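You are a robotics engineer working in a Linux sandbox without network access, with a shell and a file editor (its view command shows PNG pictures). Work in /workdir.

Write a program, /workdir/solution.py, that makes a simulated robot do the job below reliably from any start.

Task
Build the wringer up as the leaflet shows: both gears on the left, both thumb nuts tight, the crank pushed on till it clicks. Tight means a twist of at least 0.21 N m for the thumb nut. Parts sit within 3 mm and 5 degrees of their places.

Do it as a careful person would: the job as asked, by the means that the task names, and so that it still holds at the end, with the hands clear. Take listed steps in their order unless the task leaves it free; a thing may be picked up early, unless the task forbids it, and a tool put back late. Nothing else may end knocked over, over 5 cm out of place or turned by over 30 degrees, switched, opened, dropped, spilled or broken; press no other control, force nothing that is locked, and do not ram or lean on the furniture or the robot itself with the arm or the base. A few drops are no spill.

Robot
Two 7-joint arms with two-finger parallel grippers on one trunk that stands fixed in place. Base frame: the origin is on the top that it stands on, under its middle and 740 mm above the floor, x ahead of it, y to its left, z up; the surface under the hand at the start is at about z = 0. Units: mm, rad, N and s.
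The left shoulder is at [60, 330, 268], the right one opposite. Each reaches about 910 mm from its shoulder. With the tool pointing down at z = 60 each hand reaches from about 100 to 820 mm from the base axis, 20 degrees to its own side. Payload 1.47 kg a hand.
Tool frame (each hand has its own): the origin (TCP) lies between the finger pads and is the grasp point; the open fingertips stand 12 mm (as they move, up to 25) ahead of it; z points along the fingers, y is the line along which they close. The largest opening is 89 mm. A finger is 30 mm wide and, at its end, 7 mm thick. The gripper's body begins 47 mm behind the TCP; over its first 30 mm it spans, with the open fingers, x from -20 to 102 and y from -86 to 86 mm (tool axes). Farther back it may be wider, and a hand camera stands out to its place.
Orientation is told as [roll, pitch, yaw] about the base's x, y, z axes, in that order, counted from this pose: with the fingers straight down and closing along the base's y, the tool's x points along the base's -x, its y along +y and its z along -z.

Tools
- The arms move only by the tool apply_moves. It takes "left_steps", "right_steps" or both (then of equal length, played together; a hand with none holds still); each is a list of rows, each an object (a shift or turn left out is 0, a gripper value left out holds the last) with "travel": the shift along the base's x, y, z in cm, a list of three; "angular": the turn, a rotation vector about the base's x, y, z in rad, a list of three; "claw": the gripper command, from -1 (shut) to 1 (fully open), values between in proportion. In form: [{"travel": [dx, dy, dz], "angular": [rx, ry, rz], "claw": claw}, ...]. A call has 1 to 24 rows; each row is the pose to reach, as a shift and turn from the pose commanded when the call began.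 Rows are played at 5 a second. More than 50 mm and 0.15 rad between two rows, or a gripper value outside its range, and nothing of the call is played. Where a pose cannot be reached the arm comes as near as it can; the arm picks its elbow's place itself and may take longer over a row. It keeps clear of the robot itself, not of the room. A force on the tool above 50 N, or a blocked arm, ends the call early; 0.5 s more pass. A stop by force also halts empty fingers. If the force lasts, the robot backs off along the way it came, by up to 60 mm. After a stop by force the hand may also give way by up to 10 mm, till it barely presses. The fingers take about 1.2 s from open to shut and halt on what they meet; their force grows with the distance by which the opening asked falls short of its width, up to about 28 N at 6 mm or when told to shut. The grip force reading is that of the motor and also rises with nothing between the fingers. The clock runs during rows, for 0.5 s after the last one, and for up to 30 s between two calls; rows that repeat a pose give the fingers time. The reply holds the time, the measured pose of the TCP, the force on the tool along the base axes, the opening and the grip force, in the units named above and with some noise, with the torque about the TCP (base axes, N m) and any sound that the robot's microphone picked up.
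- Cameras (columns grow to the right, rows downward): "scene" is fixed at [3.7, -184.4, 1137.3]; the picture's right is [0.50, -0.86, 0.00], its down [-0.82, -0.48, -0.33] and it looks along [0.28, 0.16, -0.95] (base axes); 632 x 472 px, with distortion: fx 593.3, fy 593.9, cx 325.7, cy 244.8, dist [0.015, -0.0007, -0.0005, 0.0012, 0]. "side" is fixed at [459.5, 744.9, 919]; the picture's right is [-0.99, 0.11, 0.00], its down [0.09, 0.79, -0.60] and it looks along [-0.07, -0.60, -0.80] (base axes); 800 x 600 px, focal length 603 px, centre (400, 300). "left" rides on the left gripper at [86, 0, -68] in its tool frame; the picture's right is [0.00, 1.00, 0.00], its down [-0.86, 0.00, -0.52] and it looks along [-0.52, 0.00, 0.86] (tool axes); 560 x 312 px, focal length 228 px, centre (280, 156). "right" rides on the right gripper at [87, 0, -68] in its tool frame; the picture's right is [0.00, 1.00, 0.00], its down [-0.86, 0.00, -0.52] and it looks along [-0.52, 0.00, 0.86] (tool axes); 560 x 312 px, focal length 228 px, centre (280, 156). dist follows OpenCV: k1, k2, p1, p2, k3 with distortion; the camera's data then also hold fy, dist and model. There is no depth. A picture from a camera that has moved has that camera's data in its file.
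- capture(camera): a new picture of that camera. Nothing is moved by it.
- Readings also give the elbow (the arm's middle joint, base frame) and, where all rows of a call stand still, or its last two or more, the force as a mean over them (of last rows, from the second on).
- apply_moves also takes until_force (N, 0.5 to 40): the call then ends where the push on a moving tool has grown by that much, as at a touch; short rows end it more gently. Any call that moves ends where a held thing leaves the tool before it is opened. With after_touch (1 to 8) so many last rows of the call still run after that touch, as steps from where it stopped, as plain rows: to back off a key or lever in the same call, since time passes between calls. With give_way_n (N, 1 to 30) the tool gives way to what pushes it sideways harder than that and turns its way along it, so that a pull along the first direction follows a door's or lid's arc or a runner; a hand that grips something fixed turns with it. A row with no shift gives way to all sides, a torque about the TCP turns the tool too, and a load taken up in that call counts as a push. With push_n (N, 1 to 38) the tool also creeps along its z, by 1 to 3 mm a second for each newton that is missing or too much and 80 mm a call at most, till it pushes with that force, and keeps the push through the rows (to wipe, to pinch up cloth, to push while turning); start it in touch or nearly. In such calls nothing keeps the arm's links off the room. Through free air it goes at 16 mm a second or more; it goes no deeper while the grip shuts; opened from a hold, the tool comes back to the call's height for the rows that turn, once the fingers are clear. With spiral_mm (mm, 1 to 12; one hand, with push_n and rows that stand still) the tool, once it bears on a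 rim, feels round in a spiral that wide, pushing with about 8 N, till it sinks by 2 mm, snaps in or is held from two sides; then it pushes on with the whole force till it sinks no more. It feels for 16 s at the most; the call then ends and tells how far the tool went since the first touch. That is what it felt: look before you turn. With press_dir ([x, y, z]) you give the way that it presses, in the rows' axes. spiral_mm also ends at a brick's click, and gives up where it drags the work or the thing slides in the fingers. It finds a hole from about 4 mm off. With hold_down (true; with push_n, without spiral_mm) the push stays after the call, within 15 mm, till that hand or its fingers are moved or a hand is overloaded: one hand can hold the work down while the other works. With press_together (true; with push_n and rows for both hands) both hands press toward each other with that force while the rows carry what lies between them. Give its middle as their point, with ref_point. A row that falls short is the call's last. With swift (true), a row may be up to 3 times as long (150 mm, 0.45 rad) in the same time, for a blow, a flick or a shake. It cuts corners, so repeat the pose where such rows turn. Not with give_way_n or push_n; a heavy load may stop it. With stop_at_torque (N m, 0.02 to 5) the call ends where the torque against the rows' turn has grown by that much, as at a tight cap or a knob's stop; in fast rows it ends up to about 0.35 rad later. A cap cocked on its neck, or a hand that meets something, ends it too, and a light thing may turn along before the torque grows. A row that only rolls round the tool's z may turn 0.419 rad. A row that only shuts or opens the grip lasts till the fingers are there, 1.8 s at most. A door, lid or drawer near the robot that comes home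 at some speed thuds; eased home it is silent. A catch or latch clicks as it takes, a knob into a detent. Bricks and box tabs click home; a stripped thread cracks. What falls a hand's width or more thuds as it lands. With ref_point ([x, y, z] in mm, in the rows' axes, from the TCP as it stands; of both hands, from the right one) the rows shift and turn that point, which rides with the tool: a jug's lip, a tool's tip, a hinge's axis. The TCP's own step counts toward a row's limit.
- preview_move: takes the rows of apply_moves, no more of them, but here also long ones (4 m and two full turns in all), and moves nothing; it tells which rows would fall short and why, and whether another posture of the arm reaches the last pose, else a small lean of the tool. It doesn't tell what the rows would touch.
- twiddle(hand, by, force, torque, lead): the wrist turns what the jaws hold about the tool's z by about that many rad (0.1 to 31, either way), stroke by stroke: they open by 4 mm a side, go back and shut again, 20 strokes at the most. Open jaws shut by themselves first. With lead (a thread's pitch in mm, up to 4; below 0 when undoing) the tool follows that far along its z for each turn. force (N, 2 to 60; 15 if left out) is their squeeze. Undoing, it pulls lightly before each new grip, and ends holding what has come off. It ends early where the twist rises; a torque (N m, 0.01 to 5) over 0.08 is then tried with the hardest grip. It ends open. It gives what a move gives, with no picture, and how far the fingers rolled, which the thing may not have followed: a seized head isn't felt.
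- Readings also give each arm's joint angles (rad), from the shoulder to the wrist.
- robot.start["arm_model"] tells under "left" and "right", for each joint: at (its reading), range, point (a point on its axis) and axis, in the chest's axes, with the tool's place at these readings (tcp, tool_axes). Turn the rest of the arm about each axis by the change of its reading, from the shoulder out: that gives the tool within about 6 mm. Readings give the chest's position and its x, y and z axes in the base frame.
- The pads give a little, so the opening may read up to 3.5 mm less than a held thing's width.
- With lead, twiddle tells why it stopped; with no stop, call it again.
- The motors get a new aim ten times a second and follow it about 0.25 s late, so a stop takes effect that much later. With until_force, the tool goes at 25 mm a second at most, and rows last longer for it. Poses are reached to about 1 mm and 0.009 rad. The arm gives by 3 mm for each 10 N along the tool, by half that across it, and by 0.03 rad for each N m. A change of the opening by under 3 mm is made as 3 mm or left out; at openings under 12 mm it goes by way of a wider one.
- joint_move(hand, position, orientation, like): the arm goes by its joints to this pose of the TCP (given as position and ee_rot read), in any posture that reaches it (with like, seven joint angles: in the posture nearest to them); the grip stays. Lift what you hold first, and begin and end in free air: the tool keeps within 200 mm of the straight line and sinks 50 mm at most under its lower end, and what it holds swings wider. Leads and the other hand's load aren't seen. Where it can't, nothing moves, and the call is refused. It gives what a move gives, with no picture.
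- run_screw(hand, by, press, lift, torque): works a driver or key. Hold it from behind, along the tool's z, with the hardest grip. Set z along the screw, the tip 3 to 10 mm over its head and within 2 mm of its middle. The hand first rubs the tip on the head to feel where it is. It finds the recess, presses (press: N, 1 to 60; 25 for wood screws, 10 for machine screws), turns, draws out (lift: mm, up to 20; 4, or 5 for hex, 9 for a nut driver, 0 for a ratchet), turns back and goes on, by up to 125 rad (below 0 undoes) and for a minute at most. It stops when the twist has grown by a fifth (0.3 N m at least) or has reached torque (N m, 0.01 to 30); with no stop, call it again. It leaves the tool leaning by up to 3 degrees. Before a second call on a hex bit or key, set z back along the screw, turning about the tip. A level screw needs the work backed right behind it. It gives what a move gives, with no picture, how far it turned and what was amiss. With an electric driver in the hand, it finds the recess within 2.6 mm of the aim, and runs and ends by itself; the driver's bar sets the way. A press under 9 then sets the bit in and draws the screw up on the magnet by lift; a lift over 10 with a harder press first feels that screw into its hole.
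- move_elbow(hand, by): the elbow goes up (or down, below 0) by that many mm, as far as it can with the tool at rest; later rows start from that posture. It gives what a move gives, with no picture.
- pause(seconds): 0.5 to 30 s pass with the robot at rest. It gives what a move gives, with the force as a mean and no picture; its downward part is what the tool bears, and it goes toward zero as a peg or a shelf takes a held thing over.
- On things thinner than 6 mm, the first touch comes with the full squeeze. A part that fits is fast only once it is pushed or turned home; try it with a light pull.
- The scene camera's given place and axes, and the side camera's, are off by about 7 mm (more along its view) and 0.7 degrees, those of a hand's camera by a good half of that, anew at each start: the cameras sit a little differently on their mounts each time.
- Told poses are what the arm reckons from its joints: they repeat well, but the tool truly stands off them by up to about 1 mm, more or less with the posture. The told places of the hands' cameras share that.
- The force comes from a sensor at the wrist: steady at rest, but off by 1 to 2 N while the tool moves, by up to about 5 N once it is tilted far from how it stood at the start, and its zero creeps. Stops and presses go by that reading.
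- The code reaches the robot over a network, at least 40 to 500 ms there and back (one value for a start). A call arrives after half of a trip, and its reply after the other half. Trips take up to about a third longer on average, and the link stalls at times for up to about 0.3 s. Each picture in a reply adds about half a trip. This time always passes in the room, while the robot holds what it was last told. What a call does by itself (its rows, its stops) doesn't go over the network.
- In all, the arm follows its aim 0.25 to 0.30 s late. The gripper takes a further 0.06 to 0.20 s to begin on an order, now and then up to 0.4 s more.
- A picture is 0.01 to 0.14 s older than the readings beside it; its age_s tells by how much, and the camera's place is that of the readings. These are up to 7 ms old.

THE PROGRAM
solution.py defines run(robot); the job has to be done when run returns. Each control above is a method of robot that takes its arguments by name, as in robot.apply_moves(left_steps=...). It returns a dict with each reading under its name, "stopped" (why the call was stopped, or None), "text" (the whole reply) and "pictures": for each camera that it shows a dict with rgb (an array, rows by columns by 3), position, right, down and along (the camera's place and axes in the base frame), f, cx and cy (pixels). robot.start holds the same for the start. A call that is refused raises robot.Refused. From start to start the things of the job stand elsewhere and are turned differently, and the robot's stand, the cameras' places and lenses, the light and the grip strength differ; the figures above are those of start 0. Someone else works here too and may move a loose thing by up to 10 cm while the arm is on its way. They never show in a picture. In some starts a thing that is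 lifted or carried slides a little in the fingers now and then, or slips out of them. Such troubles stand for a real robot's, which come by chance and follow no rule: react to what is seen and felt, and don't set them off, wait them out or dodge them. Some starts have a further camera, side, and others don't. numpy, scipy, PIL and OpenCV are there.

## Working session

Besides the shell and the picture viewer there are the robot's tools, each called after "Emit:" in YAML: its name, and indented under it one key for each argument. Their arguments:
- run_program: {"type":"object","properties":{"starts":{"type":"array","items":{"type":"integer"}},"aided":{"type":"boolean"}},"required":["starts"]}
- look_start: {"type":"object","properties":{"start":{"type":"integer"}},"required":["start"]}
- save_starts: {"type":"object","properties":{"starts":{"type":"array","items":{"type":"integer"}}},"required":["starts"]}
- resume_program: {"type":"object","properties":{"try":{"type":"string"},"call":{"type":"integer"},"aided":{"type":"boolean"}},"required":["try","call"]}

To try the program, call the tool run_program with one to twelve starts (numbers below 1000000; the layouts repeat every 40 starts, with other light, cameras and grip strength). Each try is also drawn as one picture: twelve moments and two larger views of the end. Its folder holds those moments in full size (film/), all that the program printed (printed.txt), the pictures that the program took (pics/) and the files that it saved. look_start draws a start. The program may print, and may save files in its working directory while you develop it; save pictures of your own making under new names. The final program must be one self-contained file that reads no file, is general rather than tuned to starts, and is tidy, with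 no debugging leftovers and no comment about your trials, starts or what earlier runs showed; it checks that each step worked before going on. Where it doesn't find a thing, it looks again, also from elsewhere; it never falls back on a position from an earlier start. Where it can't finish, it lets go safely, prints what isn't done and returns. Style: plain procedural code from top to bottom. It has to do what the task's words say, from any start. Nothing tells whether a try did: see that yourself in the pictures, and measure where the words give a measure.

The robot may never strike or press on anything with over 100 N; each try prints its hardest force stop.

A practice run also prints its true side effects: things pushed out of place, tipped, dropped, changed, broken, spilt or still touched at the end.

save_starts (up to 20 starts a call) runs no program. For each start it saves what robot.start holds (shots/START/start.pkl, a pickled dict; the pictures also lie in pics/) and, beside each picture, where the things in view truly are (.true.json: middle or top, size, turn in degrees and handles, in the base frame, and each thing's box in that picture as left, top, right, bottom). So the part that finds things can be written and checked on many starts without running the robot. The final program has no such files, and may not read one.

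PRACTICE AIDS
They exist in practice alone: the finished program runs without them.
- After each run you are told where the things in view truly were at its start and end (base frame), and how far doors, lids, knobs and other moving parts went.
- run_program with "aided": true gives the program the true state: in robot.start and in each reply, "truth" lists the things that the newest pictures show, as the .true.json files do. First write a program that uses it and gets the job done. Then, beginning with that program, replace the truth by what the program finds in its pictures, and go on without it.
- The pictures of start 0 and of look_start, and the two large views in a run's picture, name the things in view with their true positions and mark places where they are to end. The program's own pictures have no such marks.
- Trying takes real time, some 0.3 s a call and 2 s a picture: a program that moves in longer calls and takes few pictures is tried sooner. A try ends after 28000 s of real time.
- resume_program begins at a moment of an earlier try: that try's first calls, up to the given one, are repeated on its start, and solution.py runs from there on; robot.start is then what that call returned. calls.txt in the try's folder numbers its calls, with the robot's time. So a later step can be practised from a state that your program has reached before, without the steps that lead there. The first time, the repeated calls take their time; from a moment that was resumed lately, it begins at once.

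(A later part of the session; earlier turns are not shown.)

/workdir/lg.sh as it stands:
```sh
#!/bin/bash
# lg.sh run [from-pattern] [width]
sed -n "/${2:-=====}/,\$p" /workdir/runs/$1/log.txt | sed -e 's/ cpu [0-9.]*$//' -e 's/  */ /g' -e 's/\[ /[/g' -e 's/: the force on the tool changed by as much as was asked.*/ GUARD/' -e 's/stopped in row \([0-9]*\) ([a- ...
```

Emit:
run_program:
  starts: [200,203,205,207,208,209,214,215,217,218,219,223]

```text
start 200: the program ran to its end; ended at 1844 s after 930 calls; force stops 0; side effects: none; picture: runs/035_start200/film.png
truly, at the start (base frame, mm): drip pan middle [414.0, -258.0, 10.0], turned -69.0 degrees; bearing fork middle [448.0, -40.0, 25.0], turned 86.0 degrees; bearing fork middle [186.0, -142.0, 25.0], turned -163.0 degrees; driven roller middle [249.0, 361.0, 30.0], turned -180.0 degrees; top roller middle [323.0, 369.0, 30.0], turned -180.0 degrees; pressure block middle [132.0, -26.0, 11.0], turned -48.0 degrees; pressure block middle [412.0, -394.0, 11.0], turned 91.0 degrees; pressure spring middle [221.0, -44.0, 9.0], turned 98.0 degrees; pressure spring middle [269.0, -296.0, 9.0], turned 94.0 degrees; top bar middle [530.0, -285.0, 17.0], turned -90.0 degrees; feed board middle [416.0, 381.0, 16.0], turned -91.0 degrees; feed board middle [482.0, 375.0, 16.0], turned -90.0 degrees; thumb nut middle [130.0, -206.0, 7.0], turned -62.0 degrees; thumb nut middle [171.0, -294.0, 7.0], turned 136.0 degrees; crank handle middle [589.0, 391.0, 12.0], turned -10.0 degrees; leaflet middle [646.0, 88.0, 133.0], turned -90.0 degrees
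truly, at the end (base frame, mm): drip pan middle [340.0, 51.0, 20.0], turned -90.0 degrees; bearing fork middle [340.0, -60.0, 101.0], turned 90.0 degrees; bearing fork middle [340.0, 160.0, 101.0], turned -90.0 degrees; driven roller middle [341.0, 46.0, 88.0], turned -180.0 degrees; top roller middle [340.0, 54.0, 124.0], turned 0.0 degrees; pressure block middle [340.0, -60.0, 141.0], turned -90.0 degrees; pressure block middle [339.0, 160.0, 141.0], turned 90.0 degrees; pressure spring middle [338.0, 159.0, 150.0], turned 158.0 degrees; pressure spring middle [338.0, -61.0, 150.0], turned 156.0 degrees; top bar middle [341.0, 51.0, 166.0], turned -90.0 degrees; feed board middle [397.0, 49.0, 92.0], turned -90.0 degrees; feed board middle [282.0, 50.0, 92.0], turned -90.0 degrees; thumb nut middle [360.0, 160.0, 178.0], turned -34.0 degrees; thumb nut middle [360.0, -60.0, 178.0], turned 152.0 degrees; crank handle middle [342.0, -111.0, 54.0], turned 0.0 degrees; milk hopper middle [445.0, 745.0, 34.0], turned -90.0 degrees

start 203: the program ran to its end; ended at 2214 s after 923 calls; force stops 0; side effects: none; picture: runs/035_start203/film.png
truly, at the start (base frame, mm): drip pan middle [373.0, -430.0, 10.0], turned -97.0 degrees; bearing fork middle [70.0, -455.0, 25.0], turned -177.0 degrees; bearing fork middle [231.0, -345.0, 25.0], turned 114.0 degrees; driven roller middle [199.0, 211.0, 30.0], turned -180.0 degrees; top roller middle [273.0, 219.0, 30.0], turned -180.0 degrees; pressure block middle [193.0, -399.0, 11.0], turned -164.0 degrees; pressure block middle [379.0, -267.0, 11.0], turned 169.0 degrees; pressure spring middle [170.0, -109.0, 9.0], turned 48.0 degrees; pressure spring middle [193.0, -267.0, 9.0], turned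 90.0 degrees; top bar middle [480.0, -435.0, 17.0], turned -90.0 degrees; feed board middle [347.0, 234.0, 16.0], turned -94.0 degrees; feed board middle [436.0, 256.0, 16.0], turned -86.0 degrees; thumb nut middle [249.0, -408.0, 7.0], turned -163.0 degrees; thumb nut middle [177.0, -464.0, 7.0], turned 97.0 degrees; crank handle middle [574.0, 216.0, 12.0], turned -3.0 degrees; leaflet middle [592.0, -65.0, 133.0], turned -91.0 degrees
truly, at the end (base frame, mm): drip pan middle [290.0, -100.0, 20.0], turned -90.0 degrees; bearing fork middle [290.0, -210.0, 101.0], turned -90.0 degrees; bearing fork middle [290.0, 10.0, 101.0], turned 90.0 degrees; driven roller middle [290.0, -105.0, 88.0], turned -180.0 degrees; top roller middle [290.0, -97.0, 124.0], turned 180.0 degrees; pressure block middle [290.0, -210.0, 141.0], turned -90.0 degrees; pressure block middle [290.0, 10.0, 141.0], turned -90.0 degrees; pressure spring middle [288.0, -211.0, 150.0], turned -179.0 degrees; top bar middle [290.0, -99.0, 166.0], turned -90.0 degrees; feed board middle [348.0, -100.0, 92.0], turned -90.0 degrees; feed board middle [232.0, -100.0, 92.0], turned -90.0 degrees; thumb nut middle [310.0, 10.0, 178.0], turned -106.0 degrees; thumb nut middle [310.0, -210.0, 178.0], turned 99.0 degrees; crank handle middle [291.0, -262.0, 54.0], turned 1.0 degrees; milk hopper middle [395.0, 595.0, 34.0], turned -90.0 degrees; float chamber middle [225.0, 575.0, 18.0], turned -90.0 degrees
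right pressure block: the left hand does not reach the pressure block

start 205: the program ran to its end; ended at 1821 s after 901 calls; force stops 0; side effects: none; picture: runs/035_start205/film.png
truly, at the start (base frame, mm): drip pan middle [401.0, -547.0, 10.0], turned -68.0 degrees; bearing fork middle [203.0, -210.0, 25.0], turned 141.0 degrees; bearing fork middle [424.0, -687.0, 25.0], turned -125.0 degrees; driven roller middle [249.0, 61.0, 30.0], turned -180.0 degrees; top roller middle [323.0, 69.0, 30.0], turned -180.0 degrees; pressure block middle [202.0, -371.0, 11.0], turned -143.0 degrees; pressure block middle [249.0, -462.0, 11.0], turned 44.0 degrees; pressure spring middle [117.0, -667.0, 9.0], turned 96.0 degrees; pressure spring middle [147.0, -554.0, 9.0], turned 133.0 degrees; top bar middle [530.0, -585.0, 17.0], turned -90.0 degrees; feed board middle [410.0, 76.0, 16.0], turned -95.0 degrees; feed board middle [482.0, 75.0, 16.0], turned -90.0 degrees; thumb nut middle [228.0, -598.0, 7.0], turned -109.0 degrees; thumb nut middle [221.0, -657.0, 7.0], turned 49.0 degrees; crank handle middle [636.0, 74.0, 12.0], turned 4.0 degrees
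truly, at the end (base frame, mm): drip pan middle [340.0, -251.0, 20.0], turned -90.0 degrees; bearing fork middle [340.0, -361.0, 101.0], turned 90.0 degrees; bearing fork middle [340.0, -141.0, 101.0], turned -90.0 degrees; driven roller middle [341.0, -254.0, 88.0], turned 0.0 degrees; top roller middle [340.0, -246.0, 124.0], turned 3.0 degrees; pressure block middle [339.0, -361.0, 141.0], turned -90.0 degrees; pressure block middle [339.0, -141.0, 141.0], turned 90.0 degrees; pressure spring middle [339.0, -140.0, 151.0], turned -173.0 degrees; pressure spring middle [339.0, -360.0, 151.0], turned -166.0 degrees; top bar middle [341.0, -250.0, 166.0], turned -90.0 degrees; feed board middle [397.0, -250.0, 92.0], turned -90.0 degrees; feed board middle [282.0, -250.0, 92.0], turned -90.0 degrees; thumb nut middle [360.0, -360.0, 178.0], turned -119.0 degrees; thumb nut middle [360.0, -140.0, 178.0], turned 136.0 degrees; crank handle middle [341.0, -411.0, 54.0], turned 1.0 degrees; cream spout middle [449.0, 621.0, 24.0], turned -20.0 degrees

start 207: the program ran to its end; ended at 1838 s after 864 calls; force stops 0; side effects: none; picture: runs/035_start207/film.png
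truly, at the start (base frame, mm): drip pan middle [386.0, -272.0, 10.0], turned -95.0 degrees; bearing fork middle [180.0, -123.0, 25.0], turned 5.0 degrees; bearing fork middle [271.0, -361.0, 25.0], turned -78.0 degrees; driven roller middle [199.0, 311.0, 30.0], turned -180.0 degrees; top roller middle [273.0, 319.0, 30.0], turned -180.0 degrees; pressure block middle [264.0, -204.0, 11.0], turned -112.0 degrees; pressure block middle [174.0, -220.0, 11.0], turned 51.0 degrees; pressure spring middle [201.0, -383.0, 9.0], turned 20.0 degrees; pressure spring middle [163.0, 75.0, 9.0], turned -131.0 degrees; top bar middle [480.0, -335.0, 17.0], turned -90.0 degrees; feed board middle [347.0, 283.0, 16.0], turned -82.0 degrees; feed board middle [438.0, 324.0, 16.0], turned -89.0 degrees; thumb nut middle [239.0, -282.0, 7.0], turned 81.0 degrees; thumb nut middle [411.0, -404.0, 7.0], turned -106.0 degrees; crank handle middle [592.0, 322.0, 12.0], turned 14.0 degrees; leaflet middle [576.0, 29.0, 133.0], turned -90.0 degrees
truly, at the end (base frame, mm): drip pan middle [290.0, -1.0, 20.0], turned -90.0 degrees; bearing fork middle [290.0, 109.0, 101.0], turned 90.0 degrees; bearing fork middle [290.0, -110.0, 101.0], turned -90.0 degrees; driven roller middle [290.0, -5.0, 88.0], turned 0.0 degrees; top roller middle [290.0, 4.0, 124.0], turned 8.0 degrees; pressure block middle [290.0, -111.0, 141.0], turned -90.0 degrees; pressure block middle [290.0, 109.0, 141.0], turned 90.0 degrees; pressure spring middle [289.0, -111.0, 151.0], turned -12.0 degrees; pressure spring middle [289.0, 109.0, 151.0], turned 167.0 degrees; top bar middle [291.0, 1.0, 166.0], turned -90.0 degrees; feed board middle [232.0, 0.0, 92.0], turned -90.0 degrees; feed board middle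 [347.0, -1.0, 92.0], turned -90.0 degrees; thumb nut middle [310.0, -110.0, 178.0], turned 73.0 degrees; thumb nut middle [310.0, 110.0, 178.0], turned -56.0 degrees; crank handle middle [290.0, -162.0, 54.0], turned 179.0 degrees; milk hopper middle [395.0, 695.0, 34.0], turned -90.0 degrees
drip pan: the drip pan does not lie as it was seen

start 208: the program ran to its end; ended at 1955 s after 930 calls; force stops 0; side effects: none; picture: runs/035_start208/film.png
truly, at the start (base frame, mm): drip pan middle [293.0, -436.0, 10.0], turned -22.0 degrees; bearing fork middle [171.0, -670.0, 25.0], turned -71.0 degrees; bearing fork middle [106.0, -208.0, 25.0], turned -60.0 degrees; driven roller middle [249.0, 61.0, 30.0], turned -180.0 degrees; top roller middle [323.0, 69.0, 30.0], turned -180.0 degrees; pressure block middle [218.0, -550.0, 11.0], turned 20.0 degrees; pressure block middle [147.0, -555.0, 11.0], turned -52.0 degrees; pressure spring middle [422.0, -449.0, 9.0], turned 27.0 degrees; pressure spring middle [479.0, -299.0, 9.0], turned 54.0 degrees; top bar middle [535.0, -587.0, 17.0], turned -92.0 degrees; feed board middle [405.0, 41.0, 16.0], turned -83.0 degrees; feed board middle [482.0, 75.0, 16.0], turned -90.0 degrees; thumb nut middle [280.0, -579.0, 7.0], turned -119.0 degrees; thumb nut middle [334.0, -682.0, 7.0], turned 14.0 degrees; crank handle middle [588.0, 127.0, 12.0], turned 35.0 degrees; leaflet middle [647.0, -215.0, 133.0], turned -90.0 degrees
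truly, at the end (base frame, mm): drip pan middle [341.0, -250.0, 20.0], turned 90.0 degrees; bearing fork middle [341.0, -360.0, 101.0], turned -90.0 degrees; bearing fork middle [340.0, -140.0, 101.0], turned -90.0 degrees; driven roller middle [341.0, -254.0, 88.0], turned 0.0 degrees; top roller middle [340.0, -246.0, 124.0], turned 177.0 degrees; pressure block middle [340.0, -140.0, 141.0], turned 90.0 degrees; pressure block middle [340.0, -360.0, 141.0], turned 90.0 degrees; pressure spring middle [339.0, -360.0, 151.0], turned 58.0 degrees; pressure spring middle [339.0, -141.0, 151.0], turned 55.0 degrees; top bar middle [341.0, -250.0, 166.0], turned -90.0 degrees; feed board middle [282.0, -251.0, 92.0], turned -90.0 degrees; feed board middle [398.0, -250.0, 92.0], turned -90.0 degrees; thumb nut middle [360.0, -140.0, 178.0], turned -33.0 degrees; thumb nut middle [360.0, -360.0, 178.0], turned 63.0 degrees; crank handle middle [341.0, -411.0, 54.0], turned 2.0 degrees; cream spout middle [448.0, 622.0, 24.0], turned -20.0 degrees
top bar: the top bar left the right hand
top bar: the top bar left the right hand
crank: the crank left the left hand

start 209: the program ran to its end; ended at 2193 s after 1022 calls; force stops 0; side effects: none; picture: runs/035_start209/film.png
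truly, at the start (base frame, mm): drip pan middle [338.0, -272.0, 10.0], turned -107.0 degrees; bearing fork middle [436.0, 20.0, 25.0], turned 129.0 degrees; bearing fork middle [165.0, 13.0, 25.0], turned 138.0 degrees; driven roller middle [199.0, 411.0, 30.0], turned -180.0 degrees; top roller middle [273.0, 419.0, 30.0], turned -180.0 degrees; pressure block middle [113.0, -91.0, 11.0], turned 151.0 degrees; pressure block middle [28.0, -199.0, 11.0], turned 82.0 degrees; pressure spring middle [381.0, -131.0, 9.0], turned 86.0 degrees; pressure spring middle [585.0, -253.0, 9.0], turned -100.0 degrees; top bar middle [482.0, -243.0, 17.0], turned -91.0 degrees; feed board middle [344.0, 427.0, 16.0], turned -96.0 degrees; feed board middle [443.0, 428.0, 16.0], turned -89.0 degrees; thumb nut middle [255.0, -125.0, 7.0], turned 84.0 degrees; thumb nut middle [197.0, -307.0, 7.0], turned 170.0 degrees; crank handle middle [585.0, 405.0, 12.0], turned -10.0 degrees; leaflet middle [601.0, 124.0, 133.0], turned -90.0 degrees
truly, at the end (base frame, mm): drip pan middle [290.0, 100.0, 20.0], turned -90.0 degrees; bearing fork middle [290.0, 210.0, 101.0], turned 90.0 degrees; bearing fork middle [290.0, -10.0, 101.0], turned 90.0 degrees; driven roller middle [290.0, 95.0, 88.0], turned 0.0 degrees; top roller middle [290.0, 103.0, 124.0], turned 0.0 degrees; pressure block middle [289.0, 210.0, 141.0], turned -90.0 degrees; pressure block middle [290.0, -10.0, 141.0], turned -90.0 degrees; pressure spring middle [289.0, -10.0, 151.0], turned 85.0 degrees; pressure spring middle [289.0, 209.0, 151.0], turned -101.0 degrees; top bar middle [290.0, 101.0, 166.0], turned -90.0 degrees; feed board middle [347.0, 100.0, 92.0], turned -90.0 degrees; feed board middle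 [232.0, 100.0, 92.0], turned -90.0 degrees; thumb nut middle [310.0, 210.0, 178.0], turned 107.0 degrees; thumb nut middle [310.0, -10.0, 178.0], turned -80.0 degrees; crank handle middle [290.0, -61.0, 54.0], turned 157.0 degrees; milk hopper middle [395.0, 795.0, 34.0], turned -90.0 degrees
right pressure block: no clear way for the right arm
right pressure block: the pressure block left the left hand
right thumb nut: the thumb nut left the left hand
far feed board: the feed board left the left hand

start 214: the program ran to its end; ended at 1134 s after 550 calls; force stops 0; side effects: none; picture: runs/035_start214/film.png
truly, at the start (base frame, mm): drip pan middle [368.0, -274.0, 10.0], turned -89.0 degrees; bearing fork middle [459.0, -23.0, 25.0], turned 54.0 degrees; bearing fork middle [213.0, -125.0, 25.0], turned 91.0 degrees; driven roller middle [249.0, 361.0, 30.0], turned -180.0 degrees; top roller middle [323.0, 369.0, 30.0], turned -180.0 degrees; pressure block middle [475.0, -83.0, 11.0], turned 106.0 degrees; pressure block middle [229.0, -404.0, 11.0], turned -26.0 degrees; pressure spring middle [190.0, -313.0, 9.0], turned 69.0 degrees; top bar middle [530.0, -285.0, 17.0], turned -90.0 degrees; feed board middle [403.0, 368.0, 16.0], turned -88.0 degrees; feed board middle [482.0, 375.0, 16.0], turned -90.0 degrees; thumb nut middle [457.0, -374.0, 7.0], turned 49.0 degrees; thumb nut middle [280.0, -331.0, 7.0], turned 177.0 degrees; crank handle middle [620.0, 383.0, 12.0], turned 13.0 degrees; leaflet middle [633.0, 105.0, 133.0], turned -93.0 degrees
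truly, at the end (base frame, mm): drip pan middle [179.0, 33.0, 10.0], turned -162.0 degrees; bearing fork middle [459.0, -23.0, 25.0], turned 54.0 degrees; bearing fork middle [213.0, -125.0, 25.0], turned 91.0 degrees; driven roller middle [249.0, 361.0, 30.0], turned -180.0 degrees; top roller middle [323.0, 369.0, 30.0], turned -180.0 degrees; pressure block middle [475.0, -83.0, 11.0], turned 106.0 degrees; pressure block middle [229.0, -404.0, 11.0], turned -26.0 degrees; pressure spring middle [190.0, -313.0, 9.0], turned 69.0 degrees; pressure spring middle [260.0, -122.0, 9.0], turned 102.0 degrees; top bar middle [530.0, -285.0, 17.0], turned -90.0 degrees; feed board middle [403.0, 368.0, 16.0], turned -88.0 degrees; feed board middle [482.0, 375.0, 16.0], turned -90.0 degrees; thumb nut middle [457.0, -374.0, 7.0], turned 49.0 degrees; thumb nut middle [280.0, -331.0, 7.0], turned 177.0 degrees; crank handle middle [620.0, 383.0, 12.0], turned 13.0 degrees; milk hopper middle [445.0, 745.0, 34.0], turned -90.0 degrees
drip pan: the drip pan left the right hand
drip pan: the drip pan left the right hand
drip pan: the drip pan does not lie as it was seen
drip pan: the drip pan does not lie as it was seen
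drip pan: the drip pan does not lie as it was seen
drip pan: the drip pan does not lie as it was seen
drip pan: the drip pan does not lie as it was seen
drip pan: the drip pan does not lie as it was seen
drip pan: the drip pan does not lie as it was seen
drip pan: the drip pan does not lie as it was seen
drip pan: the drip pan does not lie as it was seen
drip pan: the drip pan does not lie as it was seen
drip pan: the drip pan does not lie as it was seen
drip pan: the drip pan does not lie as it was seen
drip pan: the drip pan does not lie as it was seen
drip pan: the drip pan does not lie as it was seen
Giving up: the drip pan could not be fitted. Not done: drip pan, left bearing fork, right bearing fork, driven roller, top roller, left pressure block, right pressure block, left spring, right spring, top bar, left thumb nut, right thumb nut, near feed board, far feed board, crank.

start 215: the program ran to its end; ended at 1902 s after 906 calls; force stops 0; side effects: none; picture: runs/035_start215/film.png
truly, at the start (base frame, mm): drip pan middle [457.0, -44.0, 10.0], turned -98.0 degrees; bearing fork middle [116.0, -33.0, 25.0], turned 85.0 degrees; bearing fork middle [386.0, -267.0, 25.0], turned 146.0 degrees; driven roller middle [249.0, 361.0, 30.0], turned -180.0 degrees; top roller middle [323.0, 369.0, 30.0], turned -180.0 degrees; pressure block middle [318.0, -162.0, 11.0], turned 116.0 degrees; pressure block middle [168.0, -193.0, 11.0], turned 97.0 degrees; pressure spring middle [240.0, 118.0, 9.0], turned -8.0 degrees; pressure spring middle [601.0, -355.0, 9.0], turned -66.0 degrees; top bar middle [531.0, -284.0, 17.0], turned -90.0 degrees; feed board middle [404.0, 372.0, 16.0], turned -86.0 degrees; feed board middle [482.0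, 375.0, 16.0], turned -90.0 degrees; thumb nut middle [293.0, -246.0, 7.0], turned 103.0 degrees; thumb nut middle [254.0, -332.0, 7.0], turned 142.0 degrees; crank handle middle [605.0, 419.0, 12.0], turned 2.0 degrees; leaflet middle [634.0, 87.0, 133.0], turned -87.0 degrees
truly, at the end (base frame, mm): drip pan middle [340.0, 51.0, 20.0], turned -90.0 degrees; bearing fork middle [340.0, -60.0, 101.0], turned 90.0 degrees; bearing fork middle [340.0, 160.0, 101.0], turned -90.0 degrees; driven roller middle [340.0, 45.0, 88.0], turned -180.0 degrees; top roller middle [340.0, 53.0, 124.0], turned 0.0 degrees; pressure block middle [339.0, 160.0, 141.0], turned 90.0 degrees; pressure block middle [340.0, -60.0, 141.0], turned 90.0 degrees; pressure spring middle [339.0, -61.0, 150.0], turned -68.0 degrees; pressure spring middle [339.0, 160.0, 150.0], turned -66.0 degrees; top bar middle [340.0, 51.0, 166.0], turned -90.0 degrees; feed board middle [398.0, 50.0, 92.0], turned -90.0 degrees; feed board middle [282.0, 50.0, 92.0], turned -90.0 degrees; thumb nut middle [360.0, 160.0, 178.0], turned 115.0 degrees; thumb nut middle [360.0, -60.0, 178.0], turned 160.0 degrees; crank handle middle [341.0, -112.0, 54.0], turned 1.0 degrees; milk hopper middle [445.0, 745.0, 34.0], turned -90.0 degrees
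top bar: the top bar left the right hand
left thumb nut: the thumb nut left the left hand

start 217: the program ran to its end; ended at 1756 s after 891 calls; force stops 0; side effects: none; picture: runs/035_start217/film.png
truly, at the start (base frame, mm): drip pan middle [399.0, -332.0, 10.0], turned -87.0 degrees; bearing fork middle [171.0, 19.0, 25.0], turned 98.0 degrees; bearing fork middle [189.0, -201.0, 25.0], turned -121.0 degrees; driven roller middle [249.0, 361.0, 30.0], turned -180.0 degrees; top roller middle [323.0, 369.0, 30.0], turned -180.0 degrees; pressure block middle [402.0, -116.0, 11.0], turned -110.0 degrees; pressure block middle [128.0, -97.0, 11.0], turned -32.0 degrees; pressure spring middle [442.0, -166.0, 9.0], turned 170.0 degrees; pressure spring middle [166.0, -337.0, 9.0], turned -84.0 degrees; top bar middle [536.0, -288.0, 17.0], turned -90.0 degrees; feed board middle [389.0, 366.0, 16.0], turned -84.0 degrees; feed board middle [482.0, 379.0, 16.0], turned -91.0 degrees; thumb nut middle [291.0, -255.0, 7.0], turned 27.0 degrees; thumb nut middle [210.0, -362.0, 7.0], turned 4.0 degrees; crank handle middle [635.0, 366.0, 12.0], turned -15.0 degrees; leaflet middle [636.0, 64.0, 133.0], turned -88.0 degrees
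truly, at the end (base frame, mm): drip pan middle [340.0, 51.0, 20.0], turned -90.0 degrees; bearing fork middle [340.0, -60.0, 101.0], turned 90.0 degrees; bearing fork middle [340.0, 160.0, 101.0], turned -90.0 degrees; driven roller middle [340.0, 45.0, 88.0], turned 180.0 degrees; top roller middle [340.0, 54.0, 124.0], turned 0.0 degrees; pressure block middle [340.0, -60.0, 141.0], turned -90.0 degrees; pressure block middle [339.0, 160.0, 141.0], turned 90.0 degrees; pressure spring middle [338.0, 160.0, 150.0], turned 169.0 degrees; pressure spring middle [339.0, -60.0, 150.0], turned -83.0 degrees; top bar middle [340.0, 50.0, 166.0], turned -90.0 degrees; feed board middle [397.0, 50.0, 92.0], turned -90.0 degrees; feed board middle [282.0, 49.0, 92.0], turned -90.0 degrees; thumb nut middle [360.0, 160.0, 178.0], turned 53.0 degrees; thumb nut middle [360.0, -60.0, 178.0], turned 28.0 degrees; crank handle middle [340.0, -112.0, 54.0], turned 0.0 degrees; milk hopper middle [445.0, 745.0, 34.0], turned -90.0 degrees
right pressure block: the pressure block does not lie as it was seen

start 218: the program ran to its end; ended at 2098 s after 909 calls; force stops 0; side effects: none; picture: runs/035_start218/film.png
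truly, at the start (base frame, mm): drip pan middle [420.0, -258.0, 10.0], turned -107.0 degrees; bearing fork middle [317.0, -160.0, 25.0], turned 145.0 degrees; bearing fork middle [163.0, -179.0, 25.0], turned 129.0 degrees; driven roller middle [249.0, 361.0, 30.0], turned -180.0 degrees; top roller middle [323.0, 369.0, 30.0], turned -180.0 degrees; pressure block middle [299.0, -346.0, 11.0], turned 87.0 degrees; pressure block middle [233.0, -173.0, 11.0], turned -58.0 degrees; pressure spring middle [473.0, 70.0, 9.0], turned -28.0 degrees; pressure spring middle [204.0, -232.0, 9.0], turned 111.0 degrees; top bar middle [535.0, -278.0, 17.0], turned -91.0 degrees; feed board middle [408.0, 377.0, 16.0], turned -86.0 degrees; feed board middle [500.0, 375.0, 16.0], turned -96.0 degrees; thumb nut middle [199.0, -280.0, 7.0], turned -26.0 degrees; thumb nut middle [470.0, -402.0, 7.0], turned 109.0 degrees; crank handle middle [646.0, 374.0, 12.0], turned -1.0 degrees; leaflet middle [649.0, 70.0, 133.0], turned -90.0 degrees
truly, at the end (base frame, mm): drip pan middle [340.0, 50.0, 20.0], turned -90.0 degrees; bearing fork middle [340.0, 160.0, 101.0], turned -90.0 degrees; bearing fork middle [341.0, -60.0, 101.0], turned 90.0 degrees; driven roller middle [341.0, 46.0, 88.0], turned -180.0 degrees; top roller middle [341.0, 54.0, 124.0], turned 0.0 degrees; pressure block middle [340.0, -60.0, 141.0], turned 90.0 degrees; pressure block middle [339.0, 160.0, 141.0], turned -90.0 degrees; pressure spring middle [338.0, 160.0, 151.0], turned 2.0 degrees; pressure spring middle [339.0, -60.0, 151.0], turned 141.0 degrees; top bar middle [340.0, 51.0, 166.0], turned -90.0 degrees; feed board middle [282.0, 51.0, 92.0], turned -90.0 degrees; feed board middle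 [399.0, 50.0, 92.0], turned -90.0 degrees; thumb nut middle [360.0, -60.0, 178.0], turned 26.0 degrees; thumb nut middle [360.0, 160.0, 178.0], turned 166.0 degrees; crank handle middle [341.0, -111.0, 54.0], turned 7.0 degrees; milk hopper middle [445.0, 745.0, 34.0], turned -90.0 degrees

start 219: the program ran to its end; ended at 1747 s after 830 calls; force stops 0; side effects: none; picture: runs/035_start219/film.png
truly, at the start (base frame, mm): drip pan middle [408.0, -314.0, 10.0], turned -78.0 degrees; bearing fork middle [281.0, -255.0, 25.0], turned 11.0 degrees; bearing fork middle [240.0, -348.0, 25.0], turned -124.0 degrees; driven roller middle [249.0, 311.0, 30.0], turned -180.0 degrees; top roller middle [323.0, 319.0, 30.0], turned -180.0 degrees; pressure block middle [194.0, -51.0, 11.0], turned 110.0 degrees; pressure block middle [121.0, -118.0, 11.0], turned 150.0 degrees; pressure spring middle [660.0, -260.0, 9.0], turned 122.0 degrees; pressure spring middle [442.0, -82.0, 9.0], turned 172.0 degrees; top bar middle [530.0, -335.0, 17.0], turned -90.0 degrees; feed board middle [404.0, 316.0, 16.0], turned -85.0 degrees; feed board middle [477.0, 318.0, 16.0], turned -93.0 degrees; thumb nut middle [256.0, -430.0, 7.0], turned 164.0 degrees; thumb nut middle [300.0, -382.0, 7.0], turned 90.0 degrees; crank handle middle [606.0, 362.0, 12.0], turned 23.0 degrees; leaflet middle [636.0, 63.0, 133.0], turned -91.0 degrees
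truly, at the end (base frame, mm): drip pan middle [340.0, 1.0, 20.0], turned -90.0 degrees; bearing fork middle [340.0, 109.0, 101.0], turned 90.0 degrees; bearing fork middle [340.0, -111.0, 101.0], turned -90.0 degrees; driven roller middle [340.0, -5.0, 88.0], turned -180.0 degrees; top roller middle [340.0, 3.0, 124.0], turned 180.0 degrees; pressure block middle [340.0, 109.0, 141.0], turned 90.0 degrees; pressure block middle [340.0, -111.0, 141.0], turned -90.0 degrees; pressure spring middle [338.0, 109.0, 150.0], turned 121.0 degrees; pressure spring middle [339.0, -111.0, 150.0], turned 144.0 degrees; top bar middle [340.0, 1.0, 166.0], turned -90.0 degrees; feed board middle [282.0, 0.0, 92.0], turned -90.0 degrees; feed board middle [398.0, 0.0, 92.0], turned -90.0 degrees; thumb nut middle [360.0, -110.0, 178.0], turned -178.0 degrees; thumb nut middle [360.0, 110.0, 178.0], turned 146.0 degrees; crank handle middle [341.0, -162.0, 54.0], turned 0.0 degrees; milk hopper middle [445.0, 695.0, 34.0], turned -90.0 degrees

start 223: the program ran to its end; ended at 3846 s after 1730 calls; force stops 1, the hardest at 61 N; side effects: none; picture: runs/035_start223/film.png
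truly, at the start (base frame, mm): drip pan middle [423.0, -555.0, 10.0], turned -102.0 degrees; bearing fork middle [370.0, -693.0, 25.0], turned -156.0 degrees; bearing fork middle [461.0, -307.0, 25.0], turned -99.0 degrees; driven roller middle [249.0, 61.0, 30.0], turned -180.0 degrees; top roller middle [323.0, 69.0, 30.0], turned -180.0 degrees; pressure block middle [195.0, -406.0, 11.0], turned -72.0 degrees; pressure block middle [327.0, -471.0, 11.0], turned -94.0 degrees; pressure spring middle [258.0, -545.0, 9.0], turned 175.0 degrees; pressure spring middle [479.0, -692.0, 9.0], turned -85.0 degrees; top bar middle [536.0, -595.0, 17.0], turned -89.0 degrees; feed board middle [398.0, 45.0, 16.0], turned -89.0 degrees; feed board middle [480.0, 72.0, 16.0], turned -86.0 degrees; thumb nut middle [127.0, -621.0, 7.0], turned 91.0 degrees; thumb nut middle [301.0, -666.0, 7.0], turned -160.0 degrees; crank handle middle [669.0, 55.0, 12.0], turned 1.0 degrees; leaflet middle [650.0, -231.0, 133.0], turned -90.0 degrees
truly, at the end (base frame, mm): drip pan middle [340.0, -250.0, 20.0], turned -90.0 degrees; bearing fork middle [340.0, -140.0, 101.0], turned -90.0 degrees; bearing fork middle [340.0, -360.0, 101.0], turned -90.0 degrees; driven roller middle [341.0, -254.0, 88.0], turned 0.0 degrees; top roller middle [341.0, -246.0, 124.0], turned 3.0 degrees; pressure block middle [340.0, -360.0, 141.0], turned -90.0 degrees; pressure block middle [340.0, -140.0, 141.0], turned -90.0 degrees; pressure spring middle [339.0, -360.0, 151.0], turned -156.0 degrees; pressure spring middle [339.0, -140.0, 151.0], turned -66.0 degrees; top bar middle [341.0, -249.0, 166.0], turned -90.0 degrees; feed board middle [397.0, -249.0, 92.0], turned -90.0 degrees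; feed board middle [283.0, -250.0, 92.0], turned -90.0 degrees; thumb nut middle [360.0, -360.0, 178.0], turned 136.0 degrees; thumb nut middle [360.0, -140.0, 177.0], turned -97.0 degrees; crank handle middle [341.0, -411.0, 54.0], turned 179.0 degrees; cream spout middle [448.0, 622.0, 24.0], turned -20.0 degrees
left bearing fork: the bearing fork left the right hand
near feed board: the feed board left the left hand
far feed board: no way was found to bring the far feed board to its place
far feed board: no way was found to bring the far feed board to its place
far feed board: no way was found to bring the far feed board to its place
far feed board: no way was found to bring the far feed board to its place
far feed board: no clear way for the left arm
far feed board: no way was found to bring the far feed board to its place
crank: the crank left the left hand
crank: the crank left the left hand
```

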